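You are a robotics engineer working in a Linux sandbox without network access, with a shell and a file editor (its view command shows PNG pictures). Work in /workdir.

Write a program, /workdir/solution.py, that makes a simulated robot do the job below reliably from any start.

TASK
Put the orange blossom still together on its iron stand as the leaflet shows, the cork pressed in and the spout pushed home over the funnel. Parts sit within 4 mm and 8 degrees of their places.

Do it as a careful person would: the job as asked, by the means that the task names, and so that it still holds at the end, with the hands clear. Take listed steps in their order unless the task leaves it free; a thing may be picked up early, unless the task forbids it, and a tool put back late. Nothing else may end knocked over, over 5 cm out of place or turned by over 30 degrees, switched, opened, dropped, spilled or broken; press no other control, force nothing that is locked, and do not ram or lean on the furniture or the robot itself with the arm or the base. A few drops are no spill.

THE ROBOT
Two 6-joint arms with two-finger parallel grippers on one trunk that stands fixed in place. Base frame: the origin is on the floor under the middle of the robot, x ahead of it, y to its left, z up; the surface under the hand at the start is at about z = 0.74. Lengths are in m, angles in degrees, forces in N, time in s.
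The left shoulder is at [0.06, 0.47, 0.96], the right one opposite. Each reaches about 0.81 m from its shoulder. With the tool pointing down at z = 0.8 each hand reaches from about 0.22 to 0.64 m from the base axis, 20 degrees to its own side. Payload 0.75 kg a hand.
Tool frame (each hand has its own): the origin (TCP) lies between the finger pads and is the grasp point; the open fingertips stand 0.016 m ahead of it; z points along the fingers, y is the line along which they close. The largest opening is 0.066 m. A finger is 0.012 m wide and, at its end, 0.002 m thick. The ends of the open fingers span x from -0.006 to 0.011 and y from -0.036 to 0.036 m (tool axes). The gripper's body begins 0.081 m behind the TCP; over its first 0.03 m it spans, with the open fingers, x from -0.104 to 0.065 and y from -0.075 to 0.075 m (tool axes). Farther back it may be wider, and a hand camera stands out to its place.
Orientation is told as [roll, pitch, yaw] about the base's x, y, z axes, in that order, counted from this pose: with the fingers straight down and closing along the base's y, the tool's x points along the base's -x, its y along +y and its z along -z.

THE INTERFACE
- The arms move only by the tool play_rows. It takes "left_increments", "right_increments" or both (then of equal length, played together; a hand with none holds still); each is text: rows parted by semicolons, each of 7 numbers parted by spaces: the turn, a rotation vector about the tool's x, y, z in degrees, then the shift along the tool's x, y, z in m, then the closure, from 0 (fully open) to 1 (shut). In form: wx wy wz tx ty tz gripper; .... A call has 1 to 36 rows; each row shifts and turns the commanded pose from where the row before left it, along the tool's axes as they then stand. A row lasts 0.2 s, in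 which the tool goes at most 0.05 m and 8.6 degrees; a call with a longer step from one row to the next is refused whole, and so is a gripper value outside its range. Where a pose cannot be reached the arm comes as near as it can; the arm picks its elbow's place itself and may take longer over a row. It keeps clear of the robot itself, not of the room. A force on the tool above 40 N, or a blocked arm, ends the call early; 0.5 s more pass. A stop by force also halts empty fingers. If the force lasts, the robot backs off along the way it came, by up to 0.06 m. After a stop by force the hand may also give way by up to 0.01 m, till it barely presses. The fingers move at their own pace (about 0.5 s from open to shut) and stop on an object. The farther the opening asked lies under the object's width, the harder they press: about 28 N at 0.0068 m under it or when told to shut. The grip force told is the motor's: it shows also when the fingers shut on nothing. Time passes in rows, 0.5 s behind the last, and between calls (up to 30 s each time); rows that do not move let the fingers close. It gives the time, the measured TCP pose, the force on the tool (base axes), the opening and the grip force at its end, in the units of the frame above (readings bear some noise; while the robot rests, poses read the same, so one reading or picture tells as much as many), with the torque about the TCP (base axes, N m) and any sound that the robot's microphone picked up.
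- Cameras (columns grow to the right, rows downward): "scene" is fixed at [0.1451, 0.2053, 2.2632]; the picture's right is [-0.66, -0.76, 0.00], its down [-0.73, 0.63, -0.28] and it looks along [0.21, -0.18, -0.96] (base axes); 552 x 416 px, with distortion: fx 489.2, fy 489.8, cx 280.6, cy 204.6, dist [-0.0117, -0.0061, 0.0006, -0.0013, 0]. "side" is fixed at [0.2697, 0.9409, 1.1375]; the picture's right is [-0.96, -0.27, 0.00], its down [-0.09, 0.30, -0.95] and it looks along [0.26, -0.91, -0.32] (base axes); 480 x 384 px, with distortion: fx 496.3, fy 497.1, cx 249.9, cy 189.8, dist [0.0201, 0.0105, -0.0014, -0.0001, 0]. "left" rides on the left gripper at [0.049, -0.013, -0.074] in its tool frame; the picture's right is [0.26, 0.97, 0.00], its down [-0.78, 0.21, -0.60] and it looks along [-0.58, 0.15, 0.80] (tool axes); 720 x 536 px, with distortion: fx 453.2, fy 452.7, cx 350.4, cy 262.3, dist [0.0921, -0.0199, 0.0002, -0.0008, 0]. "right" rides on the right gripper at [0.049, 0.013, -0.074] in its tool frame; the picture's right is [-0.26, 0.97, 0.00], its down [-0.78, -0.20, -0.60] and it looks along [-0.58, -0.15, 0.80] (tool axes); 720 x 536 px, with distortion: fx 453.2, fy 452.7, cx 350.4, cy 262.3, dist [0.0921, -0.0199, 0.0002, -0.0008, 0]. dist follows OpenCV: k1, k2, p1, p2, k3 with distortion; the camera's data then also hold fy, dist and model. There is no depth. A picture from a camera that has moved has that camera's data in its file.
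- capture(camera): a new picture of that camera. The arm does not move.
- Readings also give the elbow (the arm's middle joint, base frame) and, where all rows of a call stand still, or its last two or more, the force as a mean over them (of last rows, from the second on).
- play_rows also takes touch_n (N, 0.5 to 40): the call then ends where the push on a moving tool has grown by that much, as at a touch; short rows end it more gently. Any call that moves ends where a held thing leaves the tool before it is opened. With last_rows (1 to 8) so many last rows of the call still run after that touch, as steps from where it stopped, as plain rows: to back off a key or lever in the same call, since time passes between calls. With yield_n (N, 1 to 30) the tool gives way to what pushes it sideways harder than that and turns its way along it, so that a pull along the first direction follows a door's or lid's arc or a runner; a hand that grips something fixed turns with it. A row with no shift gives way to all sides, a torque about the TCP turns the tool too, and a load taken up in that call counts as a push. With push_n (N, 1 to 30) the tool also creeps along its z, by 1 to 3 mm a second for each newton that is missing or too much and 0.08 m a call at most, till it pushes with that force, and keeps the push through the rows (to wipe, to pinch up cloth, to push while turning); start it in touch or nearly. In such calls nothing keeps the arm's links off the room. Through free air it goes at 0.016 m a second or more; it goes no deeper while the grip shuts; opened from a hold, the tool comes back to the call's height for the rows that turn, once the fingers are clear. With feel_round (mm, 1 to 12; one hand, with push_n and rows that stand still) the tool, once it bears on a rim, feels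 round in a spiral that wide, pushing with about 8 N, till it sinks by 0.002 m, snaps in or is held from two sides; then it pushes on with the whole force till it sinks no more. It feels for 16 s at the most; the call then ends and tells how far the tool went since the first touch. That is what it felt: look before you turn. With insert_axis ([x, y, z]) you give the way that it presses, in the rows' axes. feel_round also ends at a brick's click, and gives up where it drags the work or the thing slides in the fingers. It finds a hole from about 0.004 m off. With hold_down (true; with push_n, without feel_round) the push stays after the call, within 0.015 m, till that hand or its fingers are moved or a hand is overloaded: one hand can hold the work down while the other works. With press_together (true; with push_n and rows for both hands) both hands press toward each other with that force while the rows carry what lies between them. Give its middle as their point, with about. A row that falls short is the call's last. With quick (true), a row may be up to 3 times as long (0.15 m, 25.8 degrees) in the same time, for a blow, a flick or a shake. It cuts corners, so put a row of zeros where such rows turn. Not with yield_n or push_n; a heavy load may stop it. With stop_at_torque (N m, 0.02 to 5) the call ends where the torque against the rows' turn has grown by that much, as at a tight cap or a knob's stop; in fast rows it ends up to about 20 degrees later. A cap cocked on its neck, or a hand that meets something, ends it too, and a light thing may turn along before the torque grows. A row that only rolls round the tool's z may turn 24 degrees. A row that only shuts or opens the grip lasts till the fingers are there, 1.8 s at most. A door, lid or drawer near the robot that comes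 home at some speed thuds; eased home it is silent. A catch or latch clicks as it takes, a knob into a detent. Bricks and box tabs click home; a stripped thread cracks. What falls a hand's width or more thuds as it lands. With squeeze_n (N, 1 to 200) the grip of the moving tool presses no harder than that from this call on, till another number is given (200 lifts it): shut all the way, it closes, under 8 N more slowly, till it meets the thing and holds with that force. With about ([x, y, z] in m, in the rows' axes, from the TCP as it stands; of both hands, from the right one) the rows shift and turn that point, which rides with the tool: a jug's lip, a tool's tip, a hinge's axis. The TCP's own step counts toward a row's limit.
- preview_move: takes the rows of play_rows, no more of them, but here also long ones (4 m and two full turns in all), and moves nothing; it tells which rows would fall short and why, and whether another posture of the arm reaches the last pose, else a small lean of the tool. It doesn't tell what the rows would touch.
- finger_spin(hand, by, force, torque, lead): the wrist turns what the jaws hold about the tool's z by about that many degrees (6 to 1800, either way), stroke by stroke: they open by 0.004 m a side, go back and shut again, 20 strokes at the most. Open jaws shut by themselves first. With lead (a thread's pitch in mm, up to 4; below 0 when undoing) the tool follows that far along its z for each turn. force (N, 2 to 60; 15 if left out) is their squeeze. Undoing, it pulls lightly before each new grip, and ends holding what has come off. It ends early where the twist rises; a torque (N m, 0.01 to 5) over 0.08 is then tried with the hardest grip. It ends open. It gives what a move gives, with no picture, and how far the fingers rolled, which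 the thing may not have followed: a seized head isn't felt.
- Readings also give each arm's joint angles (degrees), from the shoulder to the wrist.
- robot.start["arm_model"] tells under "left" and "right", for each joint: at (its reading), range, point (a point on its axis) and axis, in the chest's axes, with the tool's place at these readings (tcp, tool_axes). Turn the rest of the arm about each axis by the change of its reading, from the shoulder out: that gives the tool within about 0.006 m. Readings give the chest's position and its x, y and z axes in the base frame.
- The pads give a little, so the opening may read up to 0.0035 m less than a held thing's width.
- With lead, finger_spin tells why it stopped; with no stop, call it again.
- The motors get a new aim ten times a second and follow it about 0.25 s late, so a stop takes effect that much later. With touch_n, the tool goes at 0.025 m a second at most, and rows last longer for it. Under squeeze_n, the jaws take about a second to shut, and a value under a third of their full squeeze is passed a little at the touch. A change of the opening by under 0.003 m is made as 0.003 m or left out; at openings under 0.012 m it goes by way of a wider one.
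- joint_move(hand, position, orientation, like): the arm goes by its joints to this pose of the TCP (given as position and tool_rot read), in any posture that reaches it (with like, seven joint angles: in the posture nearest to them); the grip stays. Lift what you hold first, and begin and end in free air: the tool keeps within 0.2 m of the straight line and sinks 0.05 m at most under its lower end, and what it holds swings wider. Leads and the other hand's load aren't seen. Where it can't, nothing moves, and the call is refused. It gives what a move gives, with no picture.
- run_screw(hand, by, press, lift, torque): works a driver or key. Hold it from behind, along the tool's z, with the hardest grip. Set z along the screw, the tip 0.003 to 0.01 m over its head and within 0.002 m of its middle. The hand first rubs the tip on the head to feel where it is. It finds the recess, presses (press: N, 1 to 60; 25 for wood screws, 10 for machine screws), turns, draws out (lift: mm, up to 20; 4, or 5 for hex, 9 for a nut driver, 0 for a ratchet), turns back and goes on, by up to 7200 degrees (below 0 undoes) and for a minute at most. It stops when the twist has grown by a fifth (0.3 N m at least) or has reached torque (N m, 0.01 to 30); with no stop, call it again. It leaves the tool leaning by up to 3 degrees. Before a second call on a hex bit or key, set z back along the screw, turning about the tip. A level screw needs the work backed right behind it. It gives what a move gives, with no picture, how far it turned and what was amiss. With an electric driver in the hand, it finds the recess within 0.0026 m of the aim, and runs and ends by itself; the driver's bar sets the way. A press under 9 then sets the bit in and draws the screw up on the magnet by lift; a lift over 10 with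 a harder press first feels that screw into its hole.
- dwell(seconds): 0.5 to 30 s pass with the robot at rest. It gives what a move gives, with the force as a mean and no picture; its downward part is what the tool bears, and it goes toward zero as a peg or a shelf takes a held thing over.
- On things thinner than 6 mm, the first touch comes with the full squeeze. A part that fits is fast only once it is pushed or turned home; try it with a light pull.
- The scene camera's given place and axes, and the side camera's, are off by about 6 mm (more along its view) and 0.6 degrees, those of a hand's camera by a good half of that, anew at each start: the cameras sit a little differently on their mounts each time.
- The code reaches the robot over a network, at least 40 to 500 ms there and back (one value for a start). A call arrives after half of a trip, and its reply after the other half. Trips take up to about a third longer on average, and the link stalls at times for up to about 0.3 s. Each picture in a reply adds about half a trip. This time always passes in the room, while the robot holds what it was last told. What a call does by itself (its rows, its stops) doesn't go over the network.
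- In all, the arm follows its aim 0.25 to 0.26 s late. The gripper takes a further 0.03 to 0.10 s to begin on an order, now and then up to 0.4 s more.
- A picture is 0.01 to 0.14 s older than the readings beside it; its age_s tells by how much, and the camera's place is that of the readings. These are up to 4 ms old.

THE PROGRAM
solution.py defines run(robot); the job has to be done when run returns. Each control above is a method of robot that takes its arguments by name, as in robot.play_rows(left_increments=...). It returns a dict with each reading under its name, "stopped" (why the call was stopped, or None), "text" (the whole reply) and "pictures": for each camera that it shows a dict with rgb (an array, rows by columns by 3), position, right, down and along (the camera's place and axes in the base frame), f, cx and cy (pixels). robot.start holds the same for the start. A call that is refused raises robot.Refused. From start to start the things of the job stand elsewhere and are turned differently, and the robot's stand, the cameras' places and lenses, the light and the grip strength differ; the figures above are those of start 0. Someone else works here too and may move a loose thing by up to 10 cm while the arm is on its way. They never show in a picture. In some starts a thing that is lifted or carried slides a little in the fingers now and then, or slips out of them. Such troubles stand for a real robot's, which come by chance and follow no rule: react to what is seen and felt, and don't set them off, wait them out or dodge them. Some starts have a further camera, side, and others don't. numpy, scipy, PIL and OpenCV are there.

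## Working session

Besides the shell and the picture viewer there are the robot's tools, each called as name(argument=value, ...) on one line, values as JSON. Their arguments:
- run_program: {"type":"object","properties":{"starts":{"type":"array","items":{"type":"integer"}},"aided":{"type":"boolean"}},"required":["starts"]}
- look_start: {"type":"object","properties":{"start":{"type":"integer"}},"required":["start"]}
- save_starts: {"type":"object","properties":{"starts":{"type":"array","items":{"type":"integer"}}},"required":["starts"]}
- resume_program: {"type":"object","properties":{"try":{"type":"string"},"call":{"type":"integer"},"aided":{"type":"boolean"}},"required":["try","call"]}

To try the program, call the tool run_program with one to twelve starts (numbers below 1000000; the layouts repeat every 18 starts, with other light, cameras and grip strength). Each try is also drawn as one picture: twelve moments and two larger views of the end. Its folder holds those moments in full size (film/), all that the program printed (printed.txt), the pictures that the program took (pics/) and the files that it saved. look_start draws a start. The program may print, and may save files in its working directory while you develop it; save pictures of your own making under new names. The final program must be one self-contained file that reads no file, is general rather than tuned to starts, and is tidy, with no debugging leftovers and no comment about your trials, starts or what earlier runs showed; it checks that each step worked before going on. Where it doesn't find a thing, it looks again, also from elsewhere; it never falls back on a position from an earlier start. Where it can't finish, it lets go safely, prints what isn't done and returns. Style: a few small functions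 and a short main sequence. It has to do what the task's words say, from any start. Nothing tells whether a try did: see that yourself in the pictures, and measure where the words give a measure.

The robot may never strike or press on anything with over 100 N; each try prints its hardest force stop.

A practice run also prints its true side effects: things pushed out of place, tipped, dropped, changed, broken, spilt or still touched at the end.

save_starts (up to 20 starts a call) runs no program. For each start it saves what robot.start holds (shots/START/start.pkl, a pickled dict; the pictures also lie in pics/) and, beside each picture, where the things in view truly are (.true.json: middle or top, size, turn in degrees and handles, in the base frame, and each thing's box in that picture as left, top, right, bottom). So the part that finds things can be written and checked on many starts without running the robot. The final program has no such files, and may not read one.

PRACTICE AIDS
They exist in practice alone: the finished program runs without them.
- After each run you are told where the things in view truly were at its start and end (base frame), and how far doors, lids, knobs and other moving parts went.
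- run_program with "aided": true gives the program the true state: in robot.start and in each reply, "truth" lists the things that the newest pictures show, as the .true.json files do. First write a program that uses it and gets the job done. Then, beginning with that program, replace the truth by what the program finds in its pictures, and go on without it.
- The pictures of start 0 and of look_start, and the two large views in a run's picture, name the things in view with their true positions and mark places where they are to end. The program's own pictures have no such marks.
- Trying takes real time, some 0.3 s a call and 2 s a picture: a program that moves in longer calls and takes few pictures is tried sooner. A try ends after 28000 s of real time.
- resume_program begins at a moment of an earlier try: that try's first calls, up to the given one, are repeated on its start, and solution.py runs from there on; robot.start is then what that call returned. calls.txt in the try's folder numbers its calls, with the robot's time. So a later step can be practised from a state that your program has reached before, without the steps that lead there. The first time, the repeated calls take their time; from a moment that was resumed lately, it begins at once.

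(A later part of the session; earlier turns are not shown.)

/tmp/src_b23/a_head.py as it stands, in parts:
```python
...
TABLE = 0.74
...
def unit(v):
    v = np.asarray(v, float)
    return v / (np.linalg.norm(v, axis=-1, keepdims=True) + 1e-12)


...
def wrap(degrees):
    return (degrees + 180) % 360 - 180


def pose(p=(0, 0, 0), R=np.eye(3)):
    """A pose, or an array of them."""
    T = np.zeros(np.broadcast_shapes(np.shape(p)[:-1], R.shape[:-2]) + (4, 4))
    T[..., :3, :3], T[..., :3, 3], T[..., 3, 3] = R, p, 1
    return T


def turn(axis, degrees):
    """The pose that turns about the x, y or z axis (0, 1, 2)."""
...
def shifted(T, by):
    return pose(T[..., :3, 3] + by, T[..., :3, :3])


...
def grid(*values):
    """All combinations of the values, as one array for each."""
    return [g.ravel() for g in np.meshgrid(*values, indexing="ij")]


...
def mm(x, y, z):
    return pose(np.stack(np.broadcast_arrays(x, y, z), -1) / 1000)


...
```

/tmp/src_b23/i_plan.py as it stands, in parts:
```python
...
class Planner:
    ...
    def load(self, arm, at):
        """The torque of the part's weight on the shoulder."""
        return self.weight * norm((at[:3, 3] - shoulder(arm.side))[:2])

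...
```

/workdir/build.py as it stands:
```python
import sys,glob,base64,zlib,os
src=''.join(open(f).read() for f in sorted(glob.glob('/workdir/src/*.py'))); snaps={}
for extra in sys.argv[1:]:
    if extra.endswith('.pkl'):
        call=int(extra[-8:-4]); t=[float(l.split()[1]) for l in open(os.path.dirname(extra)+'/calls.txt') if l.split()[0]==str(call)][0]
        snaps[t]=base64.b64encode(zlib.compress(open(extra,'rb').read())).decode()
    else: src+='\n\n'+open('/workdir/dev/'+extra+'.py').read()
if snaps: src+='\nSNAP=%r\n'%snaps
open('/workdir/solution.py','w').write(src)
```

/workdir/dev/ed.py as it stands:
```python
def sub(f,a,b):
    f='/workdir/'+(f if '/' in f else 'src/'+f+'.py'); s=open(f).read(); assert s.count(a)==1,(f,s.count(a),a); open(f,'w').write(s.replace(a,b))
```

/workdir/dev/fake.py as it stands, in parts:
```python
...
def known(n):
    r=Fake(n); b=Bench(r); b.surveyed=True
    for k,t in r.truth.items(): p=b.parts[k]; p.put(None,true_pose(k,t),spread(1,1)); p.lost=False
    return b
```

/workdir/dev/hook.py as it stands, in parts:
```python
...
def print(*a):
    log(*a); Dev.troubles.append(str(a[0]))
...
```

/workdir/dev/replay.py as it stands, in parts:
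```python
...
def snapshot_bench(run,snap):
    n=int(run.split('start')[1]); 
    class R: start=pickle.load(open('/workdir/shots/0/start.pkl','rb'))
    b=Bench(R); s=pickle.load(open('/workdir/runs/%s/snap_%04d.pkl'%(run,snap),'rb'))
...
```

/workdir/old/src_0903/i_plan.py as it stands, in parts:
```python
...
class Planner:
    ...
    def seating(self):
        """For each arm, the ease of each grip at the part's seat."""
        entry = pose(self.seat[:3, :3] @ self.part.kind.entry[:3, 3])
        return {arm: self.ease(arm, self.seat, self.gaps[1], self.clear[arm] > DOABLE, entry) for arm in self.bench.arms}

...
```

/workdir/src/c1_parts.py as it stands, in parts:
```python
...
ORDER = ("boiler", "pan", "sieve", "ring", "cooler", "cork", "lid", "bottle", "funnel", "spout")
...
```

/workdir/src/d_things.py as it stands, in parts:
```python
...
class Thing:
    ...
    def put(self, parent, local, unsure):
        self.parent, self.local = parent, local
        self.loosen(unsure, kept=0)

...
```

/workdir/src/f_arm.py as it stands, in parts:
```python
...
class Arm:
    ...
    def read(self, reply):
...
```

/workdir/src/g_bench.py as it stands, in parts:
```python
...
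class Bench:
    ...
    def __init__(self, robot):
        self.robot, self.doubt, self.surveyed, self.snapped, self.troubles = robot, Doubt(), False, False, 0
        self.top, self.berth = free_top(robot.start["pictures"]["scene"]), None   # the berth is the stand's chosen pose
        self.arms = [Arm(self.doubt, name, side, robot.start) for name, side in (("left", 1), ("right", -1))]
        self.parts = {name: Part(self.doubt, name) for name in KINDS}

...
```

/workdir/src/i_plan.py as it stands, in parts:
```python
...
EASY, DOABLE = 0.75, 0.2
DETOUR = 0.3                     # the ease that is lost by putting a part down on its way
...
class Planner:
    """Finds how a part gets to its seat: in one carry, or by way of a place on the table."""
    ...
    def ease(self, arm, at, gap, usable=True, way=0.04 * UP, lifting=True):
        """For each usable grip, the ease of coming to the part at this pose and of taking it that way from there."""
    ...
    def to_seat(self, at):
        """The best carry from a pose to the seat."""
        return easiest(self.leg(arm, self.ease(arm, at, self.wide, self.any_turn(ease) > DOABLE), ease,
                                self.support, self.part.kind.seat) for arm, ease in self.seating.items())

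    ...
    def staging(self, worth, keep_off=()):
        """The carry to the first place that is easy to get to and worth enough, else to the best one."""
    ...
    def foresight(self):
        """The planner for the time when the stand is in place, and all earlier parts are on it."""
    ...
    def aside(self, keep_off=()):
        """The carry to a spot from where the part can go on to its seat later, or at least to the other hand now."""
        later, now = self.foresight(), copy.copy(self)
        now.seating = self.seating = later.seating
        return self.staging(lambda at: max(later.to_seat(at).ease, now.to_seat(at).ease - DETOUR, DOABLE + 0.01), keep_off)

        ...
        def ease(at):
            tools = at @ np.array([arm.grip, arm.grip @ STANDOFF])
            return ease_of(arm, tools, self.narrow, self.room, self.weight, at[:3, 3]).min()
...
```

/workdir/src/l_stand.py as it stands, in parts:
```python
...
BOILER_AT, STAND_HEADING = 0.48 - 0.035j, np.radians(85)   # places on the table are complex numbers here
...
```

```bash
cd /workdir; cat dev/base.py; cat dev/t79.py; ls /tmp/fs_* /tmp/fk0 | head; cat dev/fake.py
```

```text
import glob,pickle,json,time,os,sys
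exec(''.join(open(f).read() for f in sorted(glob.glob('/workdir/src/*.py'))))
exec(open('/workdir/dev/draw.py').read())
exec(open('/workdir/dev/base.py').read()); exec(open('/workdir/dev/fake.py').read())
b=known(17)
for p in b.parts.values(): p.put(None,shifted(p.at,(0,0,-1)),0)
around,height,tilt,way,spin=grid(range(0,360,10),[86],STEEP,(90,-90),(0,180))
for x,y in ((0.45,-0.01),(0.47,-0.01),(0.485,-0.01),(0.485,-0.04),(0.5,-0.01),(0.5,0.02),(0.52,-0.01),(0.52,0.02)):
    b.parts['stand'].put(None,pose((x,y,TABLE))@turn(2,85)@mm(60,0,0),0)
    for n in ORDER[:4]: p=b.parts[n]; p.put(b.parts[p.kind.support],p.kind.seat,0)
    p=b.parts['cooler']; p.put(None,pose((0.5,-0.4,TABLE)),0); pl=Planner(b,p); out=[]
    for a in b.arms:
        s=pl.seating[a]; S=strain(a.side,a.solve(pl.seat@pl.grips))+pl.load(a,pl.seat)
        out.append(' '.join('%d:%.2f(%d,S%.1f)'%(t,s[i],around[i],S[i]) for t in STEEP for i in [np.argmax(np.where(tilt==t,s,-9))] if s[i]>0))
    print(x,y,' | '.join(out))
/tmp/fs_0_1.pkl
/tmp/fs_0_2.pkl
/tmp/fs_0_3.pkl
/tmp/fs_10_1.pkl
/tmp/fs_12_1.pkl
/tmp/fs_14_1.pkl
/tmp/fs_14_2.pkl
/tmp/fs_14_3.pkl
/tmp/fs_1_1.pkl
/tmp/fs_1_2.pkl
class Fake:
    """kinematic stand-in for the robot"""
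    class Refused(Exception): pass
    def __init__(s,n):
        s.start=pickle.load(open(f'/workdir/shots/{n}/start.pkl','rb')); s.T={h:read_pose(s.start,h) for h in('left','right')}; s.g={'left':0,'right':0}; s.calls=0; s.rows=0
        s.truth={TRUE_NAMES[t['name']]:t for f in glob.glob(f'/workdir/shots/{n}/pics/*.true.json') for t in json.load(open(f))['things'] if t['name'] in TRUE_NAMES}
    def play_rows(s,**k):
        s.calls+=1
        for h in s.T:
            for r in k.get(h+'_increments','').split(';'):
                if r.strip():
                    v=np.array(r.split(),float); assert norm(v[:3])<=8.6 and norm(v[3:6])<=.05 and 0<=v[6]<=1,v
                    s.T[h]=s.T[h]@pose(v[3:6],Rotation.from_rotvec(v[:3],degrees=True).as_matrix()); s.g[h]=v[6]; s.rows+=1
        d={'stopped':None}
        for h,T in s.T.items():
            d[h+'_position']=T[:3,3]; d[h+'_tool_rot']=Rotation.from_matrix(T[:3,:3]@np.diag([-1.,1,-1])).as_euler('xyz',degrees=True); d[h+'_finger_gap']=0.066*(1-s.g[h]); d[h+'_contact_force']=[0,0,0]; d[h+'_gripper_force']=0
        return d
def known(n):
    r=Fake(n); b=Bench(r); b.surveyed=True
    for k,t in r.truth.items(): p=b.parts[k]; p.put(None,true_pose(k,t),spread(1,1)); p.lost=False
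    return b
```

```bash
cd /workdir; cat > dev/t80.py <<'E'
exec(open('/workdir/dev/base.py').read()); exec(open('/workdir/dev/fake.py').read())
b=known(17)
for p in b.parts.values(): p.put(None,shifted(p.at,(0,0,-1)),0)
side, roll, tilt, spin = grid((90, -90), (-30, -15, 0, 15, 30), range(-30, 61, 10), (0, 180))
for x,y,h in ((0.4725,0.0266,94),(0.4725,0.0266,85),(0.485,0.0266,85),(0.485,0.0266,75),(0.485,0.0266,100),(0.46,0.0266,85),(0.5,0.0266,85)):
    b.parts['stand'].put(None,pose((x,y,TABLE))@turn(2,h),0)
    for n in ORDER[:-1]: p=b.parts[n]; p.put(b.parts[p.kind.support],p.kind.seat,0)
    p=b.parts['spout']; p.put(None,pose((0.4,0.3,TABLE))@p.kind.rests[0],0); pl=Planner(b,p); out=[]
    print(x,y,h)
    for a in b.arms:
        s=pl.seating[a]
        print('  ',a.name,' '.join('%d/%d/%d/%d:%.2f'%(side[i],roll[i],tilt[i],spin[i],s[i]) for i in np.argsort(-s)[:10] if s[i]>0))
    for r in (0,1):
        best=[]
        for yaw in range(0,360,30):
            at=pose((0.4,0.3,TABLE))@turn(2,yaw)@p.kind.rests[r]; best.append(pl.to_seat(at).ease)
        print('   rest',r,np.round(best,2))
E
python3 dev/t80.py
```

```text
0.4725 0.0266 94
   left 90/-30/60/0:1.00 -90/15/20/0:1.00 -90/15/30/180:1.00 -90/15/30/0:1.00 -90/15/10/180:1.00 -90/15/10/0:1.00 -90/30/20/0:1.00 -90/30/60/0:1.00 -90/15/20/180:1.00 -90/30/20/180:1.00
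   right -90/15/-10/180:0.42 -90/-30/-10/0:0.07 -90/-30/-10/180:0.01 -90/0/10/180:0.01
   rest 0 [-0.01 -0.16 -0.16 -0.16 -0.16 -0.16 -0.02  0.04  0.06  0.06  0.03  0.03]
   rest 1 [-0.5   0.01 -0.04 -0.42 -0.74 -0.11 -0.59 -0.68 -0.72 -1.    0.03  0.05]
0.4725 0.0266 85
   left -90/30/50/180:1.00 -90/30/60/0:1.00 -90/30/50/0:1.00 -90/15/20/180:1.00 -90/30/10/180:1.00 -90/15/20/0:1.00 -90/15/10/180:1.00 -90/15/10/0:1.00 -90/15/0/180:0.87 -90/15/50/180:0.78
   right -90/0/0/180:0.05
   rest 0 [0.36 0.36 0.36 0.36 0.36 0.06 0.36 0.36 0.36 0.36 0.36 0.36]
   rest 1 [-1.   -0.17 -0.67 -0.59 -0.74 -0.14 -0.59 -0.68 -1.   -1.    0.03  0.05]
0.485 0.0266 85
   left -90/15/20/180:1.00 -90/15/20/0:1.00 -90/30/50/180:1.00 -90/30/50/0:1.00 -90/15/10/180:1.00 -90/15/10/0:1.00 -90/30/60/0:0.95 -90/30/10/180:0.93 -90/15/50/0:0.90 -90/15/0/180:0.87
   right -90/0/0/0:0.09 -90/30/-20/0:0.07 -90/-30/-20/180:0.05
   rest 0 [0.7  0.76 0.76 0.76 0.66 0.06 0.42 0.76 0.76 0.76 0.76 0.7 ]
   rest 1 [-1.   -0.17 -0.67 -0.59 -0.74 -0.74 -0.59 -0.68 -1.   -1.    0.03  0.05]
0.485 0.0266 75
   left -90/15/50/0:1.00 -90/30/50/180:1.00 -90/30/40/180:1.00 -90/15/40/180:1.00 -90/15/10/180:1.00 -90/15/40/0:1.00 -90/15/10/0:1.00 -90/30/40/0:0.96 -90/15/0/180:0.87 -90/15/50/180:0.78
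   right -90/30/-10/180:0.08 -90/0/-10/0:0.06
   rest 0 [0.67 0.67 0.67 0.67 0.67 0.67 0.67 0.67 0.67 0.67 0.67 0.61]
   rest 1 [-1.   -1.   -0.67 -0.59 -0.74 -0.74 -0.59 -0.68 -1.   -1.   -1.   -1.  ]
0.485 0.0266 100
   left 90/-30/50/180:1.00 90/-30/60/0:1.00 90/-30/50/0:1.00 -90/15/30/0:1.00 -90/15/10/180:1.00 -90/15/10/0:1.00 -90/30/30/0:1.00 -90/30/30/180:1.00 -90/15/20/180:1.00 -90/15/20/0:1.00
   right -90/15/-10/180:0.42 -90/15/0/180:0.07 -90/30/-30/180:0.07 -90/30/-30/0:0.04 -90/15/10/0:0.04 -90/30/10/0:0.02
   rest 0 [ 0.37  0.41  0.41  0.41  0.41 -0.16  0.41  0.41  0.41  0.41  0.41  0.34]
   rest 1 [-0.5   0.01  0.08 -0.42 -0.69 -0.11 -0.59 -0.68 -0.72 -0.9   0.03  0.05]
0.46 0.0266 85
   left -90/30/50/180:1.00 -90/30/60/0:1.00 -90/30/50/0:1.00 -90/15/20/180:1.00 -90/30/10/180:1.00 -90/15/20/0:1.00 -90/15/10/180:1.00 -90/15/10/0:1.00 -90/15/0/180:0.87 90/-30/60/0:0.80
   right -90/15/0/0:0.06
   rest 0 [-0.01 -0.16 -0.16 -0.16 -0.16 -0.16 -0.02  0.04  0.06  0.07  0.03  0.09]
   rest 1 [-0.5   0.01 -0.04 -0.42 -0.74 -0.11 -0.59 -0.68 -1.   -1.    0.03  0.05]
0.5 0.0266 85
   left -90/15/10/180:1.00 -90/15/20/0:1.00 -90/30/50/180:1.00 -90/30/50/0:1.00 -90/15/10/0:1.00 -90/15/50/0:1.00 -90/15/20/180:0.97 -90/15/0/180:0.87 -90/0/10/180:0.85 -90/0/10/0:0.85
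   right -90/-15/-10/180:0.05 -90/-30/-20/0:0.02
   rest 0 [0.85 0.85 0.85 0.85 0.85 0.85 0.85 0.85 0.85 0.85 0.85 0.85]
   rest 1 [-1.   -1.   -0.67 -0.59 -0.74 -0.74 -0.59 -0.68 -1.   -1.   -1.   -1.  ]
```

```bash
cd /workdir; python3 - <<'E'
import cv2,numpy as np
a=cv2.imread('start0/pics/000_scene.png'); b=cv2.imread('shots/0/pics/000_side.png') if __import__('os').path.exists('shots/0/pics/000_side.png') else None
import glob; print(glob.glob('shots/0/pics/*'))
a=cv2.imread(glob.glob('shots/0/pics/*scene.png')[0]); a=cv2.resize(a,None,fx=2,fy=2,interpolation=cv2.INTER_CUBIC)
cv2.imwrite('v/m.png',a)
E
grep -n "TRUNK" -r dev/*.py | head; cat /tmp/f0.txt /tmp/f1.txt | cut -c1-200
```

```text
['shots/0/pics/000_scene.png', 'shots/0/pics/000_left.json', 'shots/0/pics/000_left.png', 'shots/0/pics/000_side.true.json', 'shots/0/pics/000_scene.json', 'shots/0/pics/000_scene.true.json', 'shots/0/pics/000_right.true.json', 'shots/0/pics/000_right.png', 'shots/0/pics/000_left.true.json', 'shots/0/pics/000_side.json', 'shots/0/pics/000_right.json', 'shots/0/pics/000_side.png']
nel','spout'): persist(b,sort_out,b.parts[name])
                                                   ~~~~~~~^^^^^^^^^^^^^^^^^^^^^^^^^^
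  File "<string>", line 115, in persist
  File "<string>", line 2145, in persist
Failure: it doesn't come out right

0 calls 273 rows 1988 288s []
9 calls 383 rows 3467 143s []
10 calls 318 rows 2949 166s []
```

View /workdir/v/m.png

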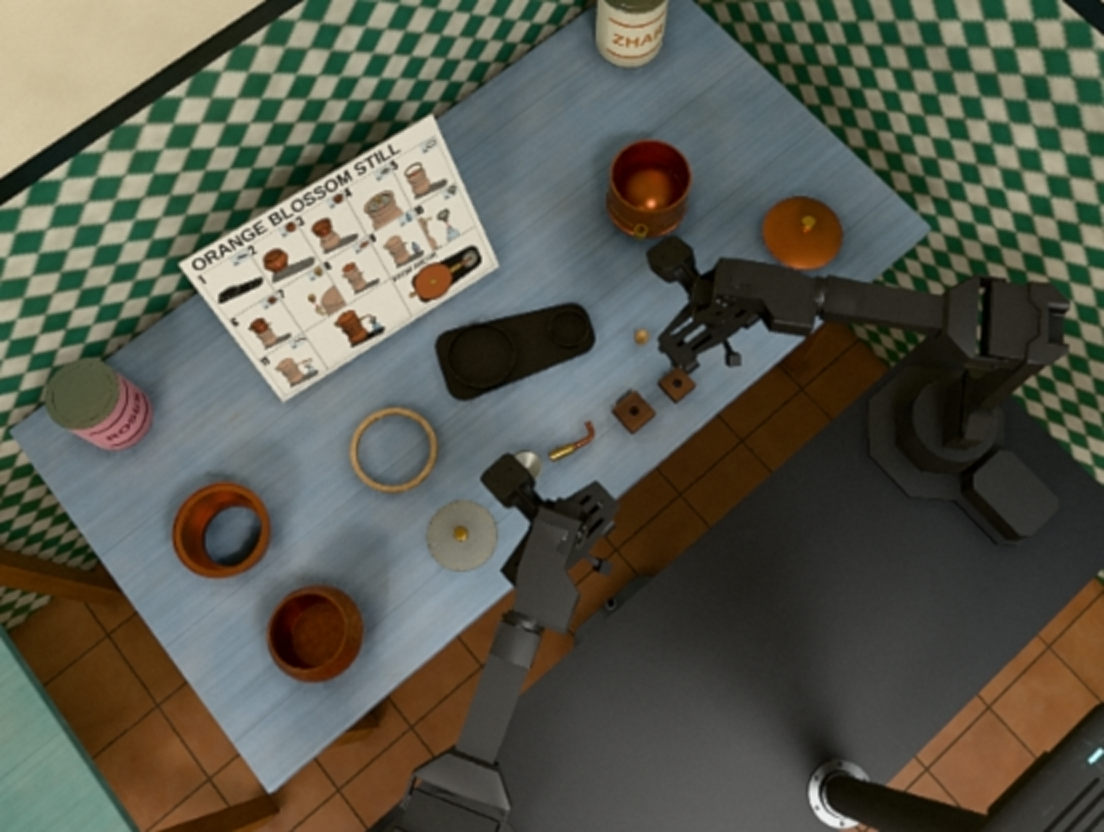

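```bash
cd /workdir; cat > dev/t81.py <<'E'
exec(open('/workdir/dev/base.py').read()); exec(open('/workdir/dev/fake.py').read())
st=pickle.load(open('shots/0/start.pkl','rb')); pic=st['pictures']['scene']
R=np.c_[pic['right'],pic['down'],pic['along']]
for px in ((520,690),(700,520),(868,378)):
    d=R@np.array([(px[0]/2-pic['cx'])/pic['f'],(px[1]/2-pic['cy'])/pic['f'],1])
    print(px,[np.round(np.array(pic['position'])+d*(z-pic['position'][2])/d[2],3) for z in (0.85,0.89)])
b=known(17)
for p in b.parts.values(): p.put(None,shifted(p.at,(0,0,-1)),0)
for x in (0.47,0.48,0.49,0.5,0.51):
  for y in (-0.06,-0.035,-0.01):
    out=[]
    for h in (70,85,100):
        for p in b.parts.values(): p.put(None,pose((0,0,-1)),0)
        b.parts['stand'].put(None,pose((x,y,TABLE))@turn(2,h)@mm(60,0,0),0); e={}
        for n in ORDER:
            p=b.parts[n]
            if n in('boiler','cooler','spout','cork','funnel'):
                p.put(None,pose((0.4,0.3 if n!='cooler' else -0.35,TABLE))@p.kind.rests[0],0); pl=Planner(b,p)
                e[n]=max(pl.to_seat(pose((0.4,0.3,TABLE))@turn(2,yaw)@p.kind.rests[0]).ease for yaw in (0,90)) if n=='spout' else max(v.max() for v in pl.seating.values())
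            p.put(b.parts[p.kind.support],p.kind.seat,0)
        out.append('%d: '%h+' '.join('%s %.2f'%(k[:3],v) for k,v in e.items()))
    print(x,y,' | '.join(out),flush=True)
E
python3 dev/t81.py
```

```text
(520, 690) [array([0.185, 0.247, 0.85 ]), array([0.184, 0.245, 0.89 ])]
(700, 520) [array([ 0.194, -0.105,  0.85 ]), array([ 0.193, -0.096,  0.89 ])]
(868, 378) [array([ 0.186, -0.447,  0.85 ]), array([ 0.185, -0.428,  0.89 ])]
0.47 -0.06 70: boi 1.00 coo 1.00 cor 1.00 fun 1.00 spo 0.84 | 85: boi 1.00 coo 1.00 cor 1.00 fun 1.00 spo 0.50 | 100: boi 1.00 coo 1.00 cor 1.00 fun 1.00 spo -0.16
0.47 -0.035 70: boi 1.00 coo 0.96 cor 1.00 fun 1.00 spo 0.87 | 85: boi 1.00 coo 0.96 cor 1.00 fun 1.00 spo 0.50 | 100: boi 1.00 coo 0.96 cor 1.00 fun 1.00 spo -0.01
0.47 -0.01 70: boi 1.00 coo 0.74 cor 1.00 fun 1.00 spo 0.89 | 85: boi 1.00 coo 0.74 cor 1.00 fun 1.00 spo 0.50 | 100: boi 1.00 coo 0.73 cor 1.00 fun 1.00 spo -0.01
0.48 -0.06 70: boi 1.00 coo 1.00 cor 1.00 fun 1.00 spo 1.00 | 85: boi 1.00 coo 1.00 cor 1.00 fun 1.00 spo 0.87 | 100: boi 1.00 coo 1.00 cor 1.00 fun 1.00 spo 0.31
0.48 -0.035 70: boi 1.00 coo 0.93 cor 1.00 fun 1.00 spo 1.00 | 85: boi 1.00 coo 0.93 cor 1.00 fun 1.00 spo 0.78 | 100: boi 1.00 coo 0.92 cor 1.00 fun 1.00 spo 0.31
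0.48 -0.01 70: boi 1.00 coo 0.74 cor 1.00 fun 1.00 spo 0.86 | 85: boi 1.00 coo 0.74 cor 1.00 fun 1.00 spo 0.55 | 100: boi 1.00 coo 0.73 cor 1.00 fun 1.00 spo 0.26
0.49 -0.06 70: boi 1.00 coo 0.97 cor 1.00 fun 1.00 spo 1.00 | 85: boi 1.00 coo 0.96 cor 1.00 fun 1.00 spo 0.87 | 100: boi 1.00 coo 0.96 cor 1.00 fun 1.00 spo 0.66
0.49 -0.035 70: boi 1.00 coo 0.74 cor 1.00 fun 1.00 spo 1.00 | 85: boi 1.00 coo 0.75 cor 1.00 fun 1.00 spo 0.71 | 100: boi 1.00 coo 0.75 cor 1.00 fun 1.00 spo 0.48
0.49 -0.01 70: boi 1.00 coo 0.59 cor 1.00 fun 1.00 spo 0.80 | 85: boi 1.00 coo 0.59 cor 1.00 fun 1.00 spo 0.69 | 100: boi 1.00 coo 0.59 cor 1.00 fun 1.00 spo 0.25
0.5 -0.06 70: boi 1.00 coo 0.96 cor 1.00 fun 1.00 spo 1.00 | 85: boi 1.00 coo 0.96 cor 1.00 fun 1.00 spo 0.87 | 100: boi 1.00 coo 0.96 cor 1.00 fun 1.00 spo 0.62
0.5 -0.035 70: boi 1.00 coo 0.74 cor 1.00 fun 1.00 spo 0.99 | 85: boi 1.00 coo 0.74 cor 1.00 fun 1.00 spo 0.85 | 100: boi 1.00 coo 0.73 cor 1.00 fun 1.00 spo 0.40
0.5 -0.01 70: boi 1.00 coo 0.47 cor 1.00 fun 1.00 spo 0.75 | 85: boi 1.00 coo 0.47 cor 1.00 fun 1.00 spo 0.88 | 100: boi 1.00 coo 0.46 cor 1.00 fun 1.00 spo 0.33
0.51 -0.06 70: boi 1.00 coo 0.81 cor 1.00 fun 1.00 spo 1.00 | 85: boi 1.00 coo 0.81 cor 1.00 fun 1.00 spo 1.00 | 100: boi 1.00 coo 0.81 cor 1.00 fun 1.00 spo 0.83
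0.51 -0.035 70: boi 1.00 coo 0.70 cor 1.00 fun 1.00 spo 0.94 | 85: boi 1.00 coo 0.71 cor 1.00 fun 1.00 spo 1.00 | 100: boi 1.00 coo 0.70 cor 1.00 fun 1.00 spo 0.83
0.51 -0.01 70: boi 1.00 coo 0.47 cor 1.00 fun 1.00 spo 0.71 | 85: boi 1.00 coo 0.47 cor 1.00 fun 1.00 spo 1.00 | 100: boi 1.00 coo 0.46 cor 1.00 fun 1.00 spo 0.83
```

```bash
cd /workdir; cat > dev/t81.py <<'E'
exec(open('/workdir/dev/base.py').read()); exec(open('/workdir/dev/fake.py').read())
b=known(17)
for x in (0.47,0.485,0.5):
  for y in (-0.06,-0.035,-0.01):
    for h in (62,78):
        for p in b.parts.values(): p.put(None,pose((0,0,-1)),0)
        b.parts['stand'].put(None,pose((x,y,TABLE))@turn(2,h)@mm(60,0,0),0); e={}
        for n in ORDER:
            p=b.parts[n]
            p.put(None,pose((0.4,0.3 if n!='cooler' else -0.35,TABLE))@p.kind.rests[0],0); pl=Planner(b,p)
            e[n]='%.2f'%max(pl.to_seat(pose((0.4,0.3,TABLE))@turn(2,yaw)@p.kind.rests[0]).ease for yaw in (0,90)) if n=='spout' else '/'.join('%.2f'%v.max() for v in pl.seating.values())
            p.put(b.parts[p.kind.support],p.kind.seat,0)
        print(x,y,'%d: '%h+' '.join('%s %s'%(k[:3],v) for k,v in e.items()),flush=True)
E
python3 dev/t81.py; cat /tmp/f0.txt /tmp/f1.txt | grep calls | cut -c1-200
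```

```text
0.47 -0.06 62: boi 0.73/1.00 pan 1.00/1.00 sie 0.50/1.00 rin 1.00/1.00 coo -0.28/1.00 cor 0.26/1.00 lid 1.00/1.00 bot 1.00/0.10 fun 1.00/0.09 spo 0.86
0.47 -0.06 78: boi 0.72/1.00 pan 1.00/1.00 sie 0.49/1.00 rin 1.00/1.00 coo -0.28/1.00 cor 0.10/1.00 lid 1.00/1.00 bot 1.00/0.05 fun 1.00/0.09 spo 0.79
0.47 -0.035 62: boi 1.00/1.00 pan 1.00/1.00 sie 0.59/1.00 rin 1.00/1.00 coo 0.29/0.98 cor 0.39/1.00 lid 1.00/1.00 bot 1.00/0.08 fun 1.00/0.09 spo 0.95
0.47 -0.035 78: boi 1.00/1.00 pan 1.00/1.00 sie 0.59/1.00 rin 1.00/1.00 coo 0.29/0.96 cor 0.25/1.00 lid 1.00/1.00 bot 1.00/0.10 fun 1.00/0.09 spo 0.79
0.47 -0.01 62: boi 1.00/1.00 pan 1.00/1.00 sie 0.82/1.00 rin 1.00/1.00 coo 0.55/0.74 cor 0.55/1.00 lid 1.00/1.00 bot 1.00/0.09 fun 1.00/0.04 spo 1.00
0.47 -0.01 78: boi 1.00/1.00 pan 1.00/1.00 sie 0.82/1.00 rin 1.00/1.00 coo 0.55/0.74 cor 0.35/1.00 lid 1.00/1.00 bot 1.00/0.10 fun 1.00/0.09 spo 0.77
0.485 -0.06 62: boi 0.66/1.00 pan 1.00/1.00 sie 0.16/1.00 rin 1.00/1.00 coo -0.56/0.98 cor 0.10/1.00 lid 1.00/1.00 bot 1.00/0.05 fun 1.00/0.09 spo 0.94
0.485 -0.06 78: boi 0.65/1.00 pan 1.00/1.00 sie 0.16/1.00 rin 1.00/1.00 coo -0.56/0.96 cor 0.10/1.00 lid 1.00/1.00 bot 1.00/0.06 fun 1.00/0.04 spo 0.93
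0.485 -0.035 62: boi 0.90/1.00 pan 1.00/1.00 sie 0.50/1.00 rin 1.00/1.00 coo 0.01/0.83 cor 0.39/1.00 lid 1.00/1.00 bot 1.00/0.10 fun 1.00/0.06 spo 1.00
0.485 -0.035 78: boi 0.90/1.00 pan 1.00/1.00 sie 0.50/1.00 rin 1.00/1.00 coo 0.01/0.83 cor 0.10/1.00 lid 1.00/1.00 bot 1.00/0.05 fun 1.00/0.10 spo 0.91
0.485 -0.01 62: boi 1.00/1.00 pan 1.00/1.00 sie 0.82/0.87 rin 1.00/1.00 coo 0.47/0.69 cor 0.40/1.00 lid 1.00/1.00 bot 1.00/0.07 fun 1.00/0.09 spo 1.00
0.485 -0.01 78: boi 1.00/1.00 pan 1.00/1.00 sie 0.82/0.89 rin 1.00/1.00 coo 0.47/0.69 cor 0.35/1.00 lid 1.00/1.00 bot 1.00/0.10 fun 1.00/0.09 spo 0.84
0.5 -0.06 62: boi 0.44/1.00 pan 0.84/1.00 sie 0.16/1.00 rin 1.00/1.00 coo -0.84/0.96 cor 0.10/1.00 lid 1.00/1.00 bot 1.00/0.09 fun 1.00/0.00 spo 1.00
0.5 -0.06 78: boi 0.44/1.00 pan 0.84/1.00 sie 0.16/1.00 rin 1.00/1.00 coo -0.84/0.96 cor 0.10/1.00 lid 1.00/1.00 bot 1.00/0.07 fun 1.00/0.09 spo 1.00
0.5 -0.035 62: boi 0.73/1.00 pan 1.00/1.00 sie 0.49/1.00 rin 1.00/1.00 coo -0.27/0.74 cor 0.39/1.00 lid 1.00/1.00 bot 1.00/0.09 fun 1.00/0.07 spo 1.00
0.5 -0.035 78: boi 0.73/1.00 pan 1.00/1.00 sie 0.50/1.00 rin 1.00/1.00 coo -0.27/0.74 cor 0.10/1.00 lid 1.00/1.00 bot 1.00/0.09 fun 1.00/0.06 spo 0.97
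0.5 -0.01 62: boi 1.00/1.00 pan 1.00/1.00 sie 0.55/0.82 rin 1.00/1.00 coo 0.27/0.47 cor 0.39/1.00 lid 1.00/1.00 bot 1.00/-0.08 fun 1.00/0.10 spo 1.00
0.5 -0.01 78: boi 1.00/1.00 pan 1.00/1.00 sie 0.53/0.82 rin 1.00/1.00 coo 0.27/0.47 cor 0.35/1.00 lid 1.00/1.00 bot 1.00/0.10 fun 1.00/0.08 spo 0.97
0 calls 273 rows 1988 288s []
9 calls 383 rows 3467 143s []
10 calls 318 rows 2949 166s []
11 calls 299 rows 2944 138s []
```

```bash
cd /workdir; grep -E "LAYOUT|STEP|LEG|Trying" /tmp/fk0/log.txt | cut -c1-170 | sed -n '27,100p'; cat /tmp/f0.txt /tmp/f1.txt | grep calls | cut -c1-200
```

```text
  0    0 LAYOUT 1
  0    0 STEP shift_stand stand
  2    0 STEP put_aside bottle
  3    0 LEG bottle right ease 0.49 to [ 382. -315.] tilt 10 az -123 -> tilt 10 az 90
 17    0 STEP put_aside sieve
 19    0 LEG sieve right ease 0.87 to [ 562. -345.] tilt 35 az 56 -> tilt 35 az 90
 34    0 STEP put_aside spout
 35    0 LEG spout right ease 0.21 to [ 362.  148.] tilt 40 az 68 -> tilt 40 az 90
 48    0 LEG pull stand right [626. -74.] -92 [ 569.5 -110.6] -115
 68    0 STEP put_aside spout
 70    0 LEG spout left ease 0.55 to [ 347.3  184.2] tilt 0 az -44 -> tilt 0 az -150
 84    0 LEG pull stand right [ 569.5 -110.6] -115 [557.2 -78.8] -149
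105    0 LEG pull stand right [557.2 -78.7] -149 [537.  -18.5] 151
125    0 LEG pull stand right [537.  -18.4] 151 [ 464.3   15.4] 95
146    0 STEP sort_out cork
146    0 STEP sort_out bottle
146    0 STEP sort_out funnel
146    0 STEP sort_out spout
146    0 STEP fit boiler
147    0 LEG boiler left ease 0.96 to stand tilt 40 az 54 -> tilt 40 az -25
164    0 STEP fit pan
166    0 LEG pan left ease 1.00 to boiler tilt 15 az -47 -> tilt 15 az -75
184    0 STEP fit sieve
187    0 LEG sieve right ease 1.00 to pan tilt 20 az -50 -> tilt 20 az -5
209    0 STEP fit ring
211    0 LEG ring left ease 1.00 to pan tilt 20 az -97 -> tilt 20 az -95
227    0 STEP fit cooler
230    0 LEG pull cooler right [ 784.1 -436.2] 14 [ 647.3 -406.5] 14
246    0 LEG cooler right ease 0.84 to pan tilt 30 az 34 -> tilt 30 az 115
263    0 STEP fit cork
263    0 STEP put_aside bottle
265    0 LEG bottle right ease 0.48 to [607. -90.] tilt 50 az 80 -> tilt 50 az 70
280    0 LEG cork right ease 0.70 to cooler tilt 52 az 70 -> tilt 128 az 65
297    0 STEP g cork
310    0 STEP fit lid
311    0 LEG lid right ease 1.00 to cooler tilt 30 az 34 -> tilt 30 az 15
329    0 STEP fit bottle
331    0 LEG bottle right ease 0.48 to stand tilt 60 az 70 -> tilt 60 az 15
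337    0 Trying again: the right arm has no free way.
346    0 LEG bottle right ease 0.42 to stand tilt 50 az 70 -> tilt 50 az 15
353    0 Trying again: the right arm has no free way.
362    0 LEG bottle right ease 0.48 to stand tilt 60 az 70 -> tilt 60 az 15
368    0 Trying again: the right arm has no free way.
0 calls 273 rows 1988 288s []
9 calls 383 rows 3467 143s []
10 calls 318 rows 2949 166s []
11 calls 299 rows 2944 138s []
```

```bash
cd /workdir; pkill -f t37.py; python3 - <<'E'
import sys; sys.path.insert(0,'/workdir/dev')
from ed import sub
sub('l_stand','BOILER_AT, STAND_HEADING = 0.48 - 0.035j, np.radians(85)   #','BOILER_AT, STAND_HEADING = 0.482 - 0.03j, np.radians(75)   #')
sub('l_stand','(off.real / 0.025) ** 2 + (off.imag / 0.035) ** 2 + (wrap(np.degrees(ways.yaw - STAND_HEADING)) / 20) ** 2','(off.real / 0.02) ** 2 + (off.imag / 0.028) ** 2 + (wrap(np.degrees(ways.yaw - STAND_HEADING)) / 16) ** 2')
sub('l_stand','part.name in ORDER[-3:]','part.name in LEFT_OF_STILL')
sub('c1_parts','BLOCKS = (','LEFT_OF_STILL = ORDER[-3:]\nBLOCKS = (')
sub('i_plan','''        self.seating = {arm: self.ease(arm, self.seat, self.narrow, way=entry + 0.03 * unit(entry)) for arm in bench.arms}
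''','''        self.seating = {arm: self.ease(arm, self.seat, self.narrow, arm.side > 0 or part.name not in LEFT_OF_STILL,
                                       entry + 0.03 * unit(entry)) for arm in bench.arms}
''')
sub('k_seat','Planner(bench, part).aside().ease < ease + 0.15:','Planner(bench, part).aside().ease < max(ease + 0.15, DOABLE + 0.05):')
sub('i_plan','''        later, now = self.foresight(), copy.copy(self)
        now.seating = self.seating = later.seating
        return self.staging(lambda at: max(later.to_seat(at).ease, now.to_seat(at).ease - DETOUR, DOABLE + 0.01), keep_off)''','''        later = self.foresight()
        self.seating = later.seating
        return self.staging(lambda at: max(later.to_seat(at).ease, self.to_seat(at).ease - DETOUR, DOABLE + 0.01), keep_off)''')
sub('a_head','import copy\n','')
E
grep -n "copy\.copy" src/*; sed -i '1s/^/import copy\n/' dev/base.py
(python3 dev/t37.py 0 1 2 3 4 5 6 7 8 > /tmp/f0.txt 2>&1 &); (python3 dev/t37.py 12 13 14 15 16 17 9 10 11 > /tmp/f1.txt 2>&1 &) ; sleep 500; cat /tmp/f0.txt /tmp/f1.txt
```

```text
0 calls 375 rows 3321 132s []
1 calls 420 rows 3827 188s []
2 calls 342 rows 3400 136s []
12 calls 383 rows 3726 306s []
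13 calls 281 rows 2898 163s []
```

```bash
cd /workdir; for f in /tmp/fk0/log.txt /tmp/fk12/log.txt; do grep -E "LAYOUT|LEG|Trying" $f | cut -c10-170 | awk '/LAYOUT/{print "";printf "%s: ",$0;next} /pull/{printf "pull-%s ",$3;next} {printf "%s/%s/%s%s ",$2,substr($3,1,1),$5,($7~/\[/?"*":"")}'; done
```

```text
LAYOUT 0: funnel/l/1.00* sieve/l/0.50* spout/l/0.64* ring/l/1.00* pull-stand pull-stand pull-stand bottle/r/1.00* boiler/l/0.99 pan/l/1.00 sieve/l/0.82 ring/l/1.00 cooler/r/0.74* cooler/r/0.74 cork/r/0.73 lid/r/1.00 bottle/l/1.00 funnel/l/1.00 spout/l/0.86 
LAYOUT 1: sieve/r/0.87* spout/r/0.21* ring/l/1.00* pull-stand pull-stand pull-stand pull-stand bottle/r/1.00* funnel/r/0.99* boiler/l/1.00 pan/l/1.00 sieve/r/1.00 ring/l/1.00 pull-cooler cooler/r/0.76 cork/r/0.71 lid/r/1.00 bottle/l/1.00 funnel/l/1.00 spout/r/0.41* spout/l/0.40 
LAYOUT 2: bottle/r/1.00* spout/r/0.73* ring/l/0.78* pull-stand funnel/r/1.00* spout/r/0.73* boiler/l/0.92 pan/l/1.00 sieve/l/0.50 ring/l/1.00 cooler/r/0.73* cooler/r/0.73 cork/r/0.65 lid/r/1.00 bottle/l/1.00 funnel/l/1.00 spout/l/0.35 
LAYOUT 3: spout/l/0.84* pull-stand pull-stand bottle/r/1.00* 
LAYOUT 12: cork/l/0.64* spout/l/0.85* ring/l/1.00* pull-stand pull-stand pull-stand bottle/r/1.00* funnel/r/1.00* boiler/l/0.99 pan/l/1.00 sieve/l/0.50 ring/l/1.00 cooler/r/0.77 cork/l/0.35* cork/r/0.27 lid/r/1.00 bottle/l/1.00 funnel/l/0.99 spout/l/0.85 
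LAYOUT 13: funnel/l/1.00* cork/r/0.72* pull-stand boiler/l/1.00 pan/l/1.00 sieve/l/0.50 ring/l/1.00 cooler/r/0.52 cork/r/0.63 lid/r/1.00 bottle/l/0.57 funnel/l/1.00 spout/l/0.85 
LAYOUT 14: 
```

```bash
cd /workdir; for d in runs/023_*; do echo $d $(stat -c %y $d/printed.txt | cut -c12-19) $(ls -tr $d | head -1 | xargs -I{} stat -c %y $d/{} | cut -c12-19) $(tail -1 $d/log.txt | cut -c1-40) $(ls $d/r0*.png | wc -l); done; du -sh runs; df -h /workdir | tail -1
```

```text
runs/023_start36 10:50:46 00:00:00 702 1504 ===== end 214
runs/023_start37 10:43:57 00:00:00 612 1282 ===== end 174
runs/023_start38 10:57:12 00:00:00 705 1657 ===== end 239
runs/023_start39 10:48:58 00:00:00 689 1736 ===== end 258
runs/023_start40 11:01:32 00:00:00 766 1604 ===== end 256
runs/023_start41 10:33:13 00:00:00 443 1227 ===== end 189
runs/023_start42 10:54:28 00:00:00 779 1965 ===== end 280
runs/023_start43 10:53:18 00:00:00 737 1480 ===== end 261
runs/023_start44 10:46:08 00:00:00 652 1317 ===== end 210
runs/023_start45 11:19:04 00:00:00 980 2691 ===== end 378
runs/023_start46 10:48:05 00:00:00 596 1270 ===== end 205
runs/023_start47 10:48:46 00:00:00 626 1338 ===== end 220
6.0G	runs
/dev/vda        252G  8.2G   74G  11% /
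```

```bash
cd /workdir; python3 build.py draw hook && python3 -c "import ast;ast.parse(open('solution.py').read())" && wc -l solution.py; rm -rf /tmp/src_b25; cp -r src /tmp/src_b25
```

```text
2356 solution.py
```

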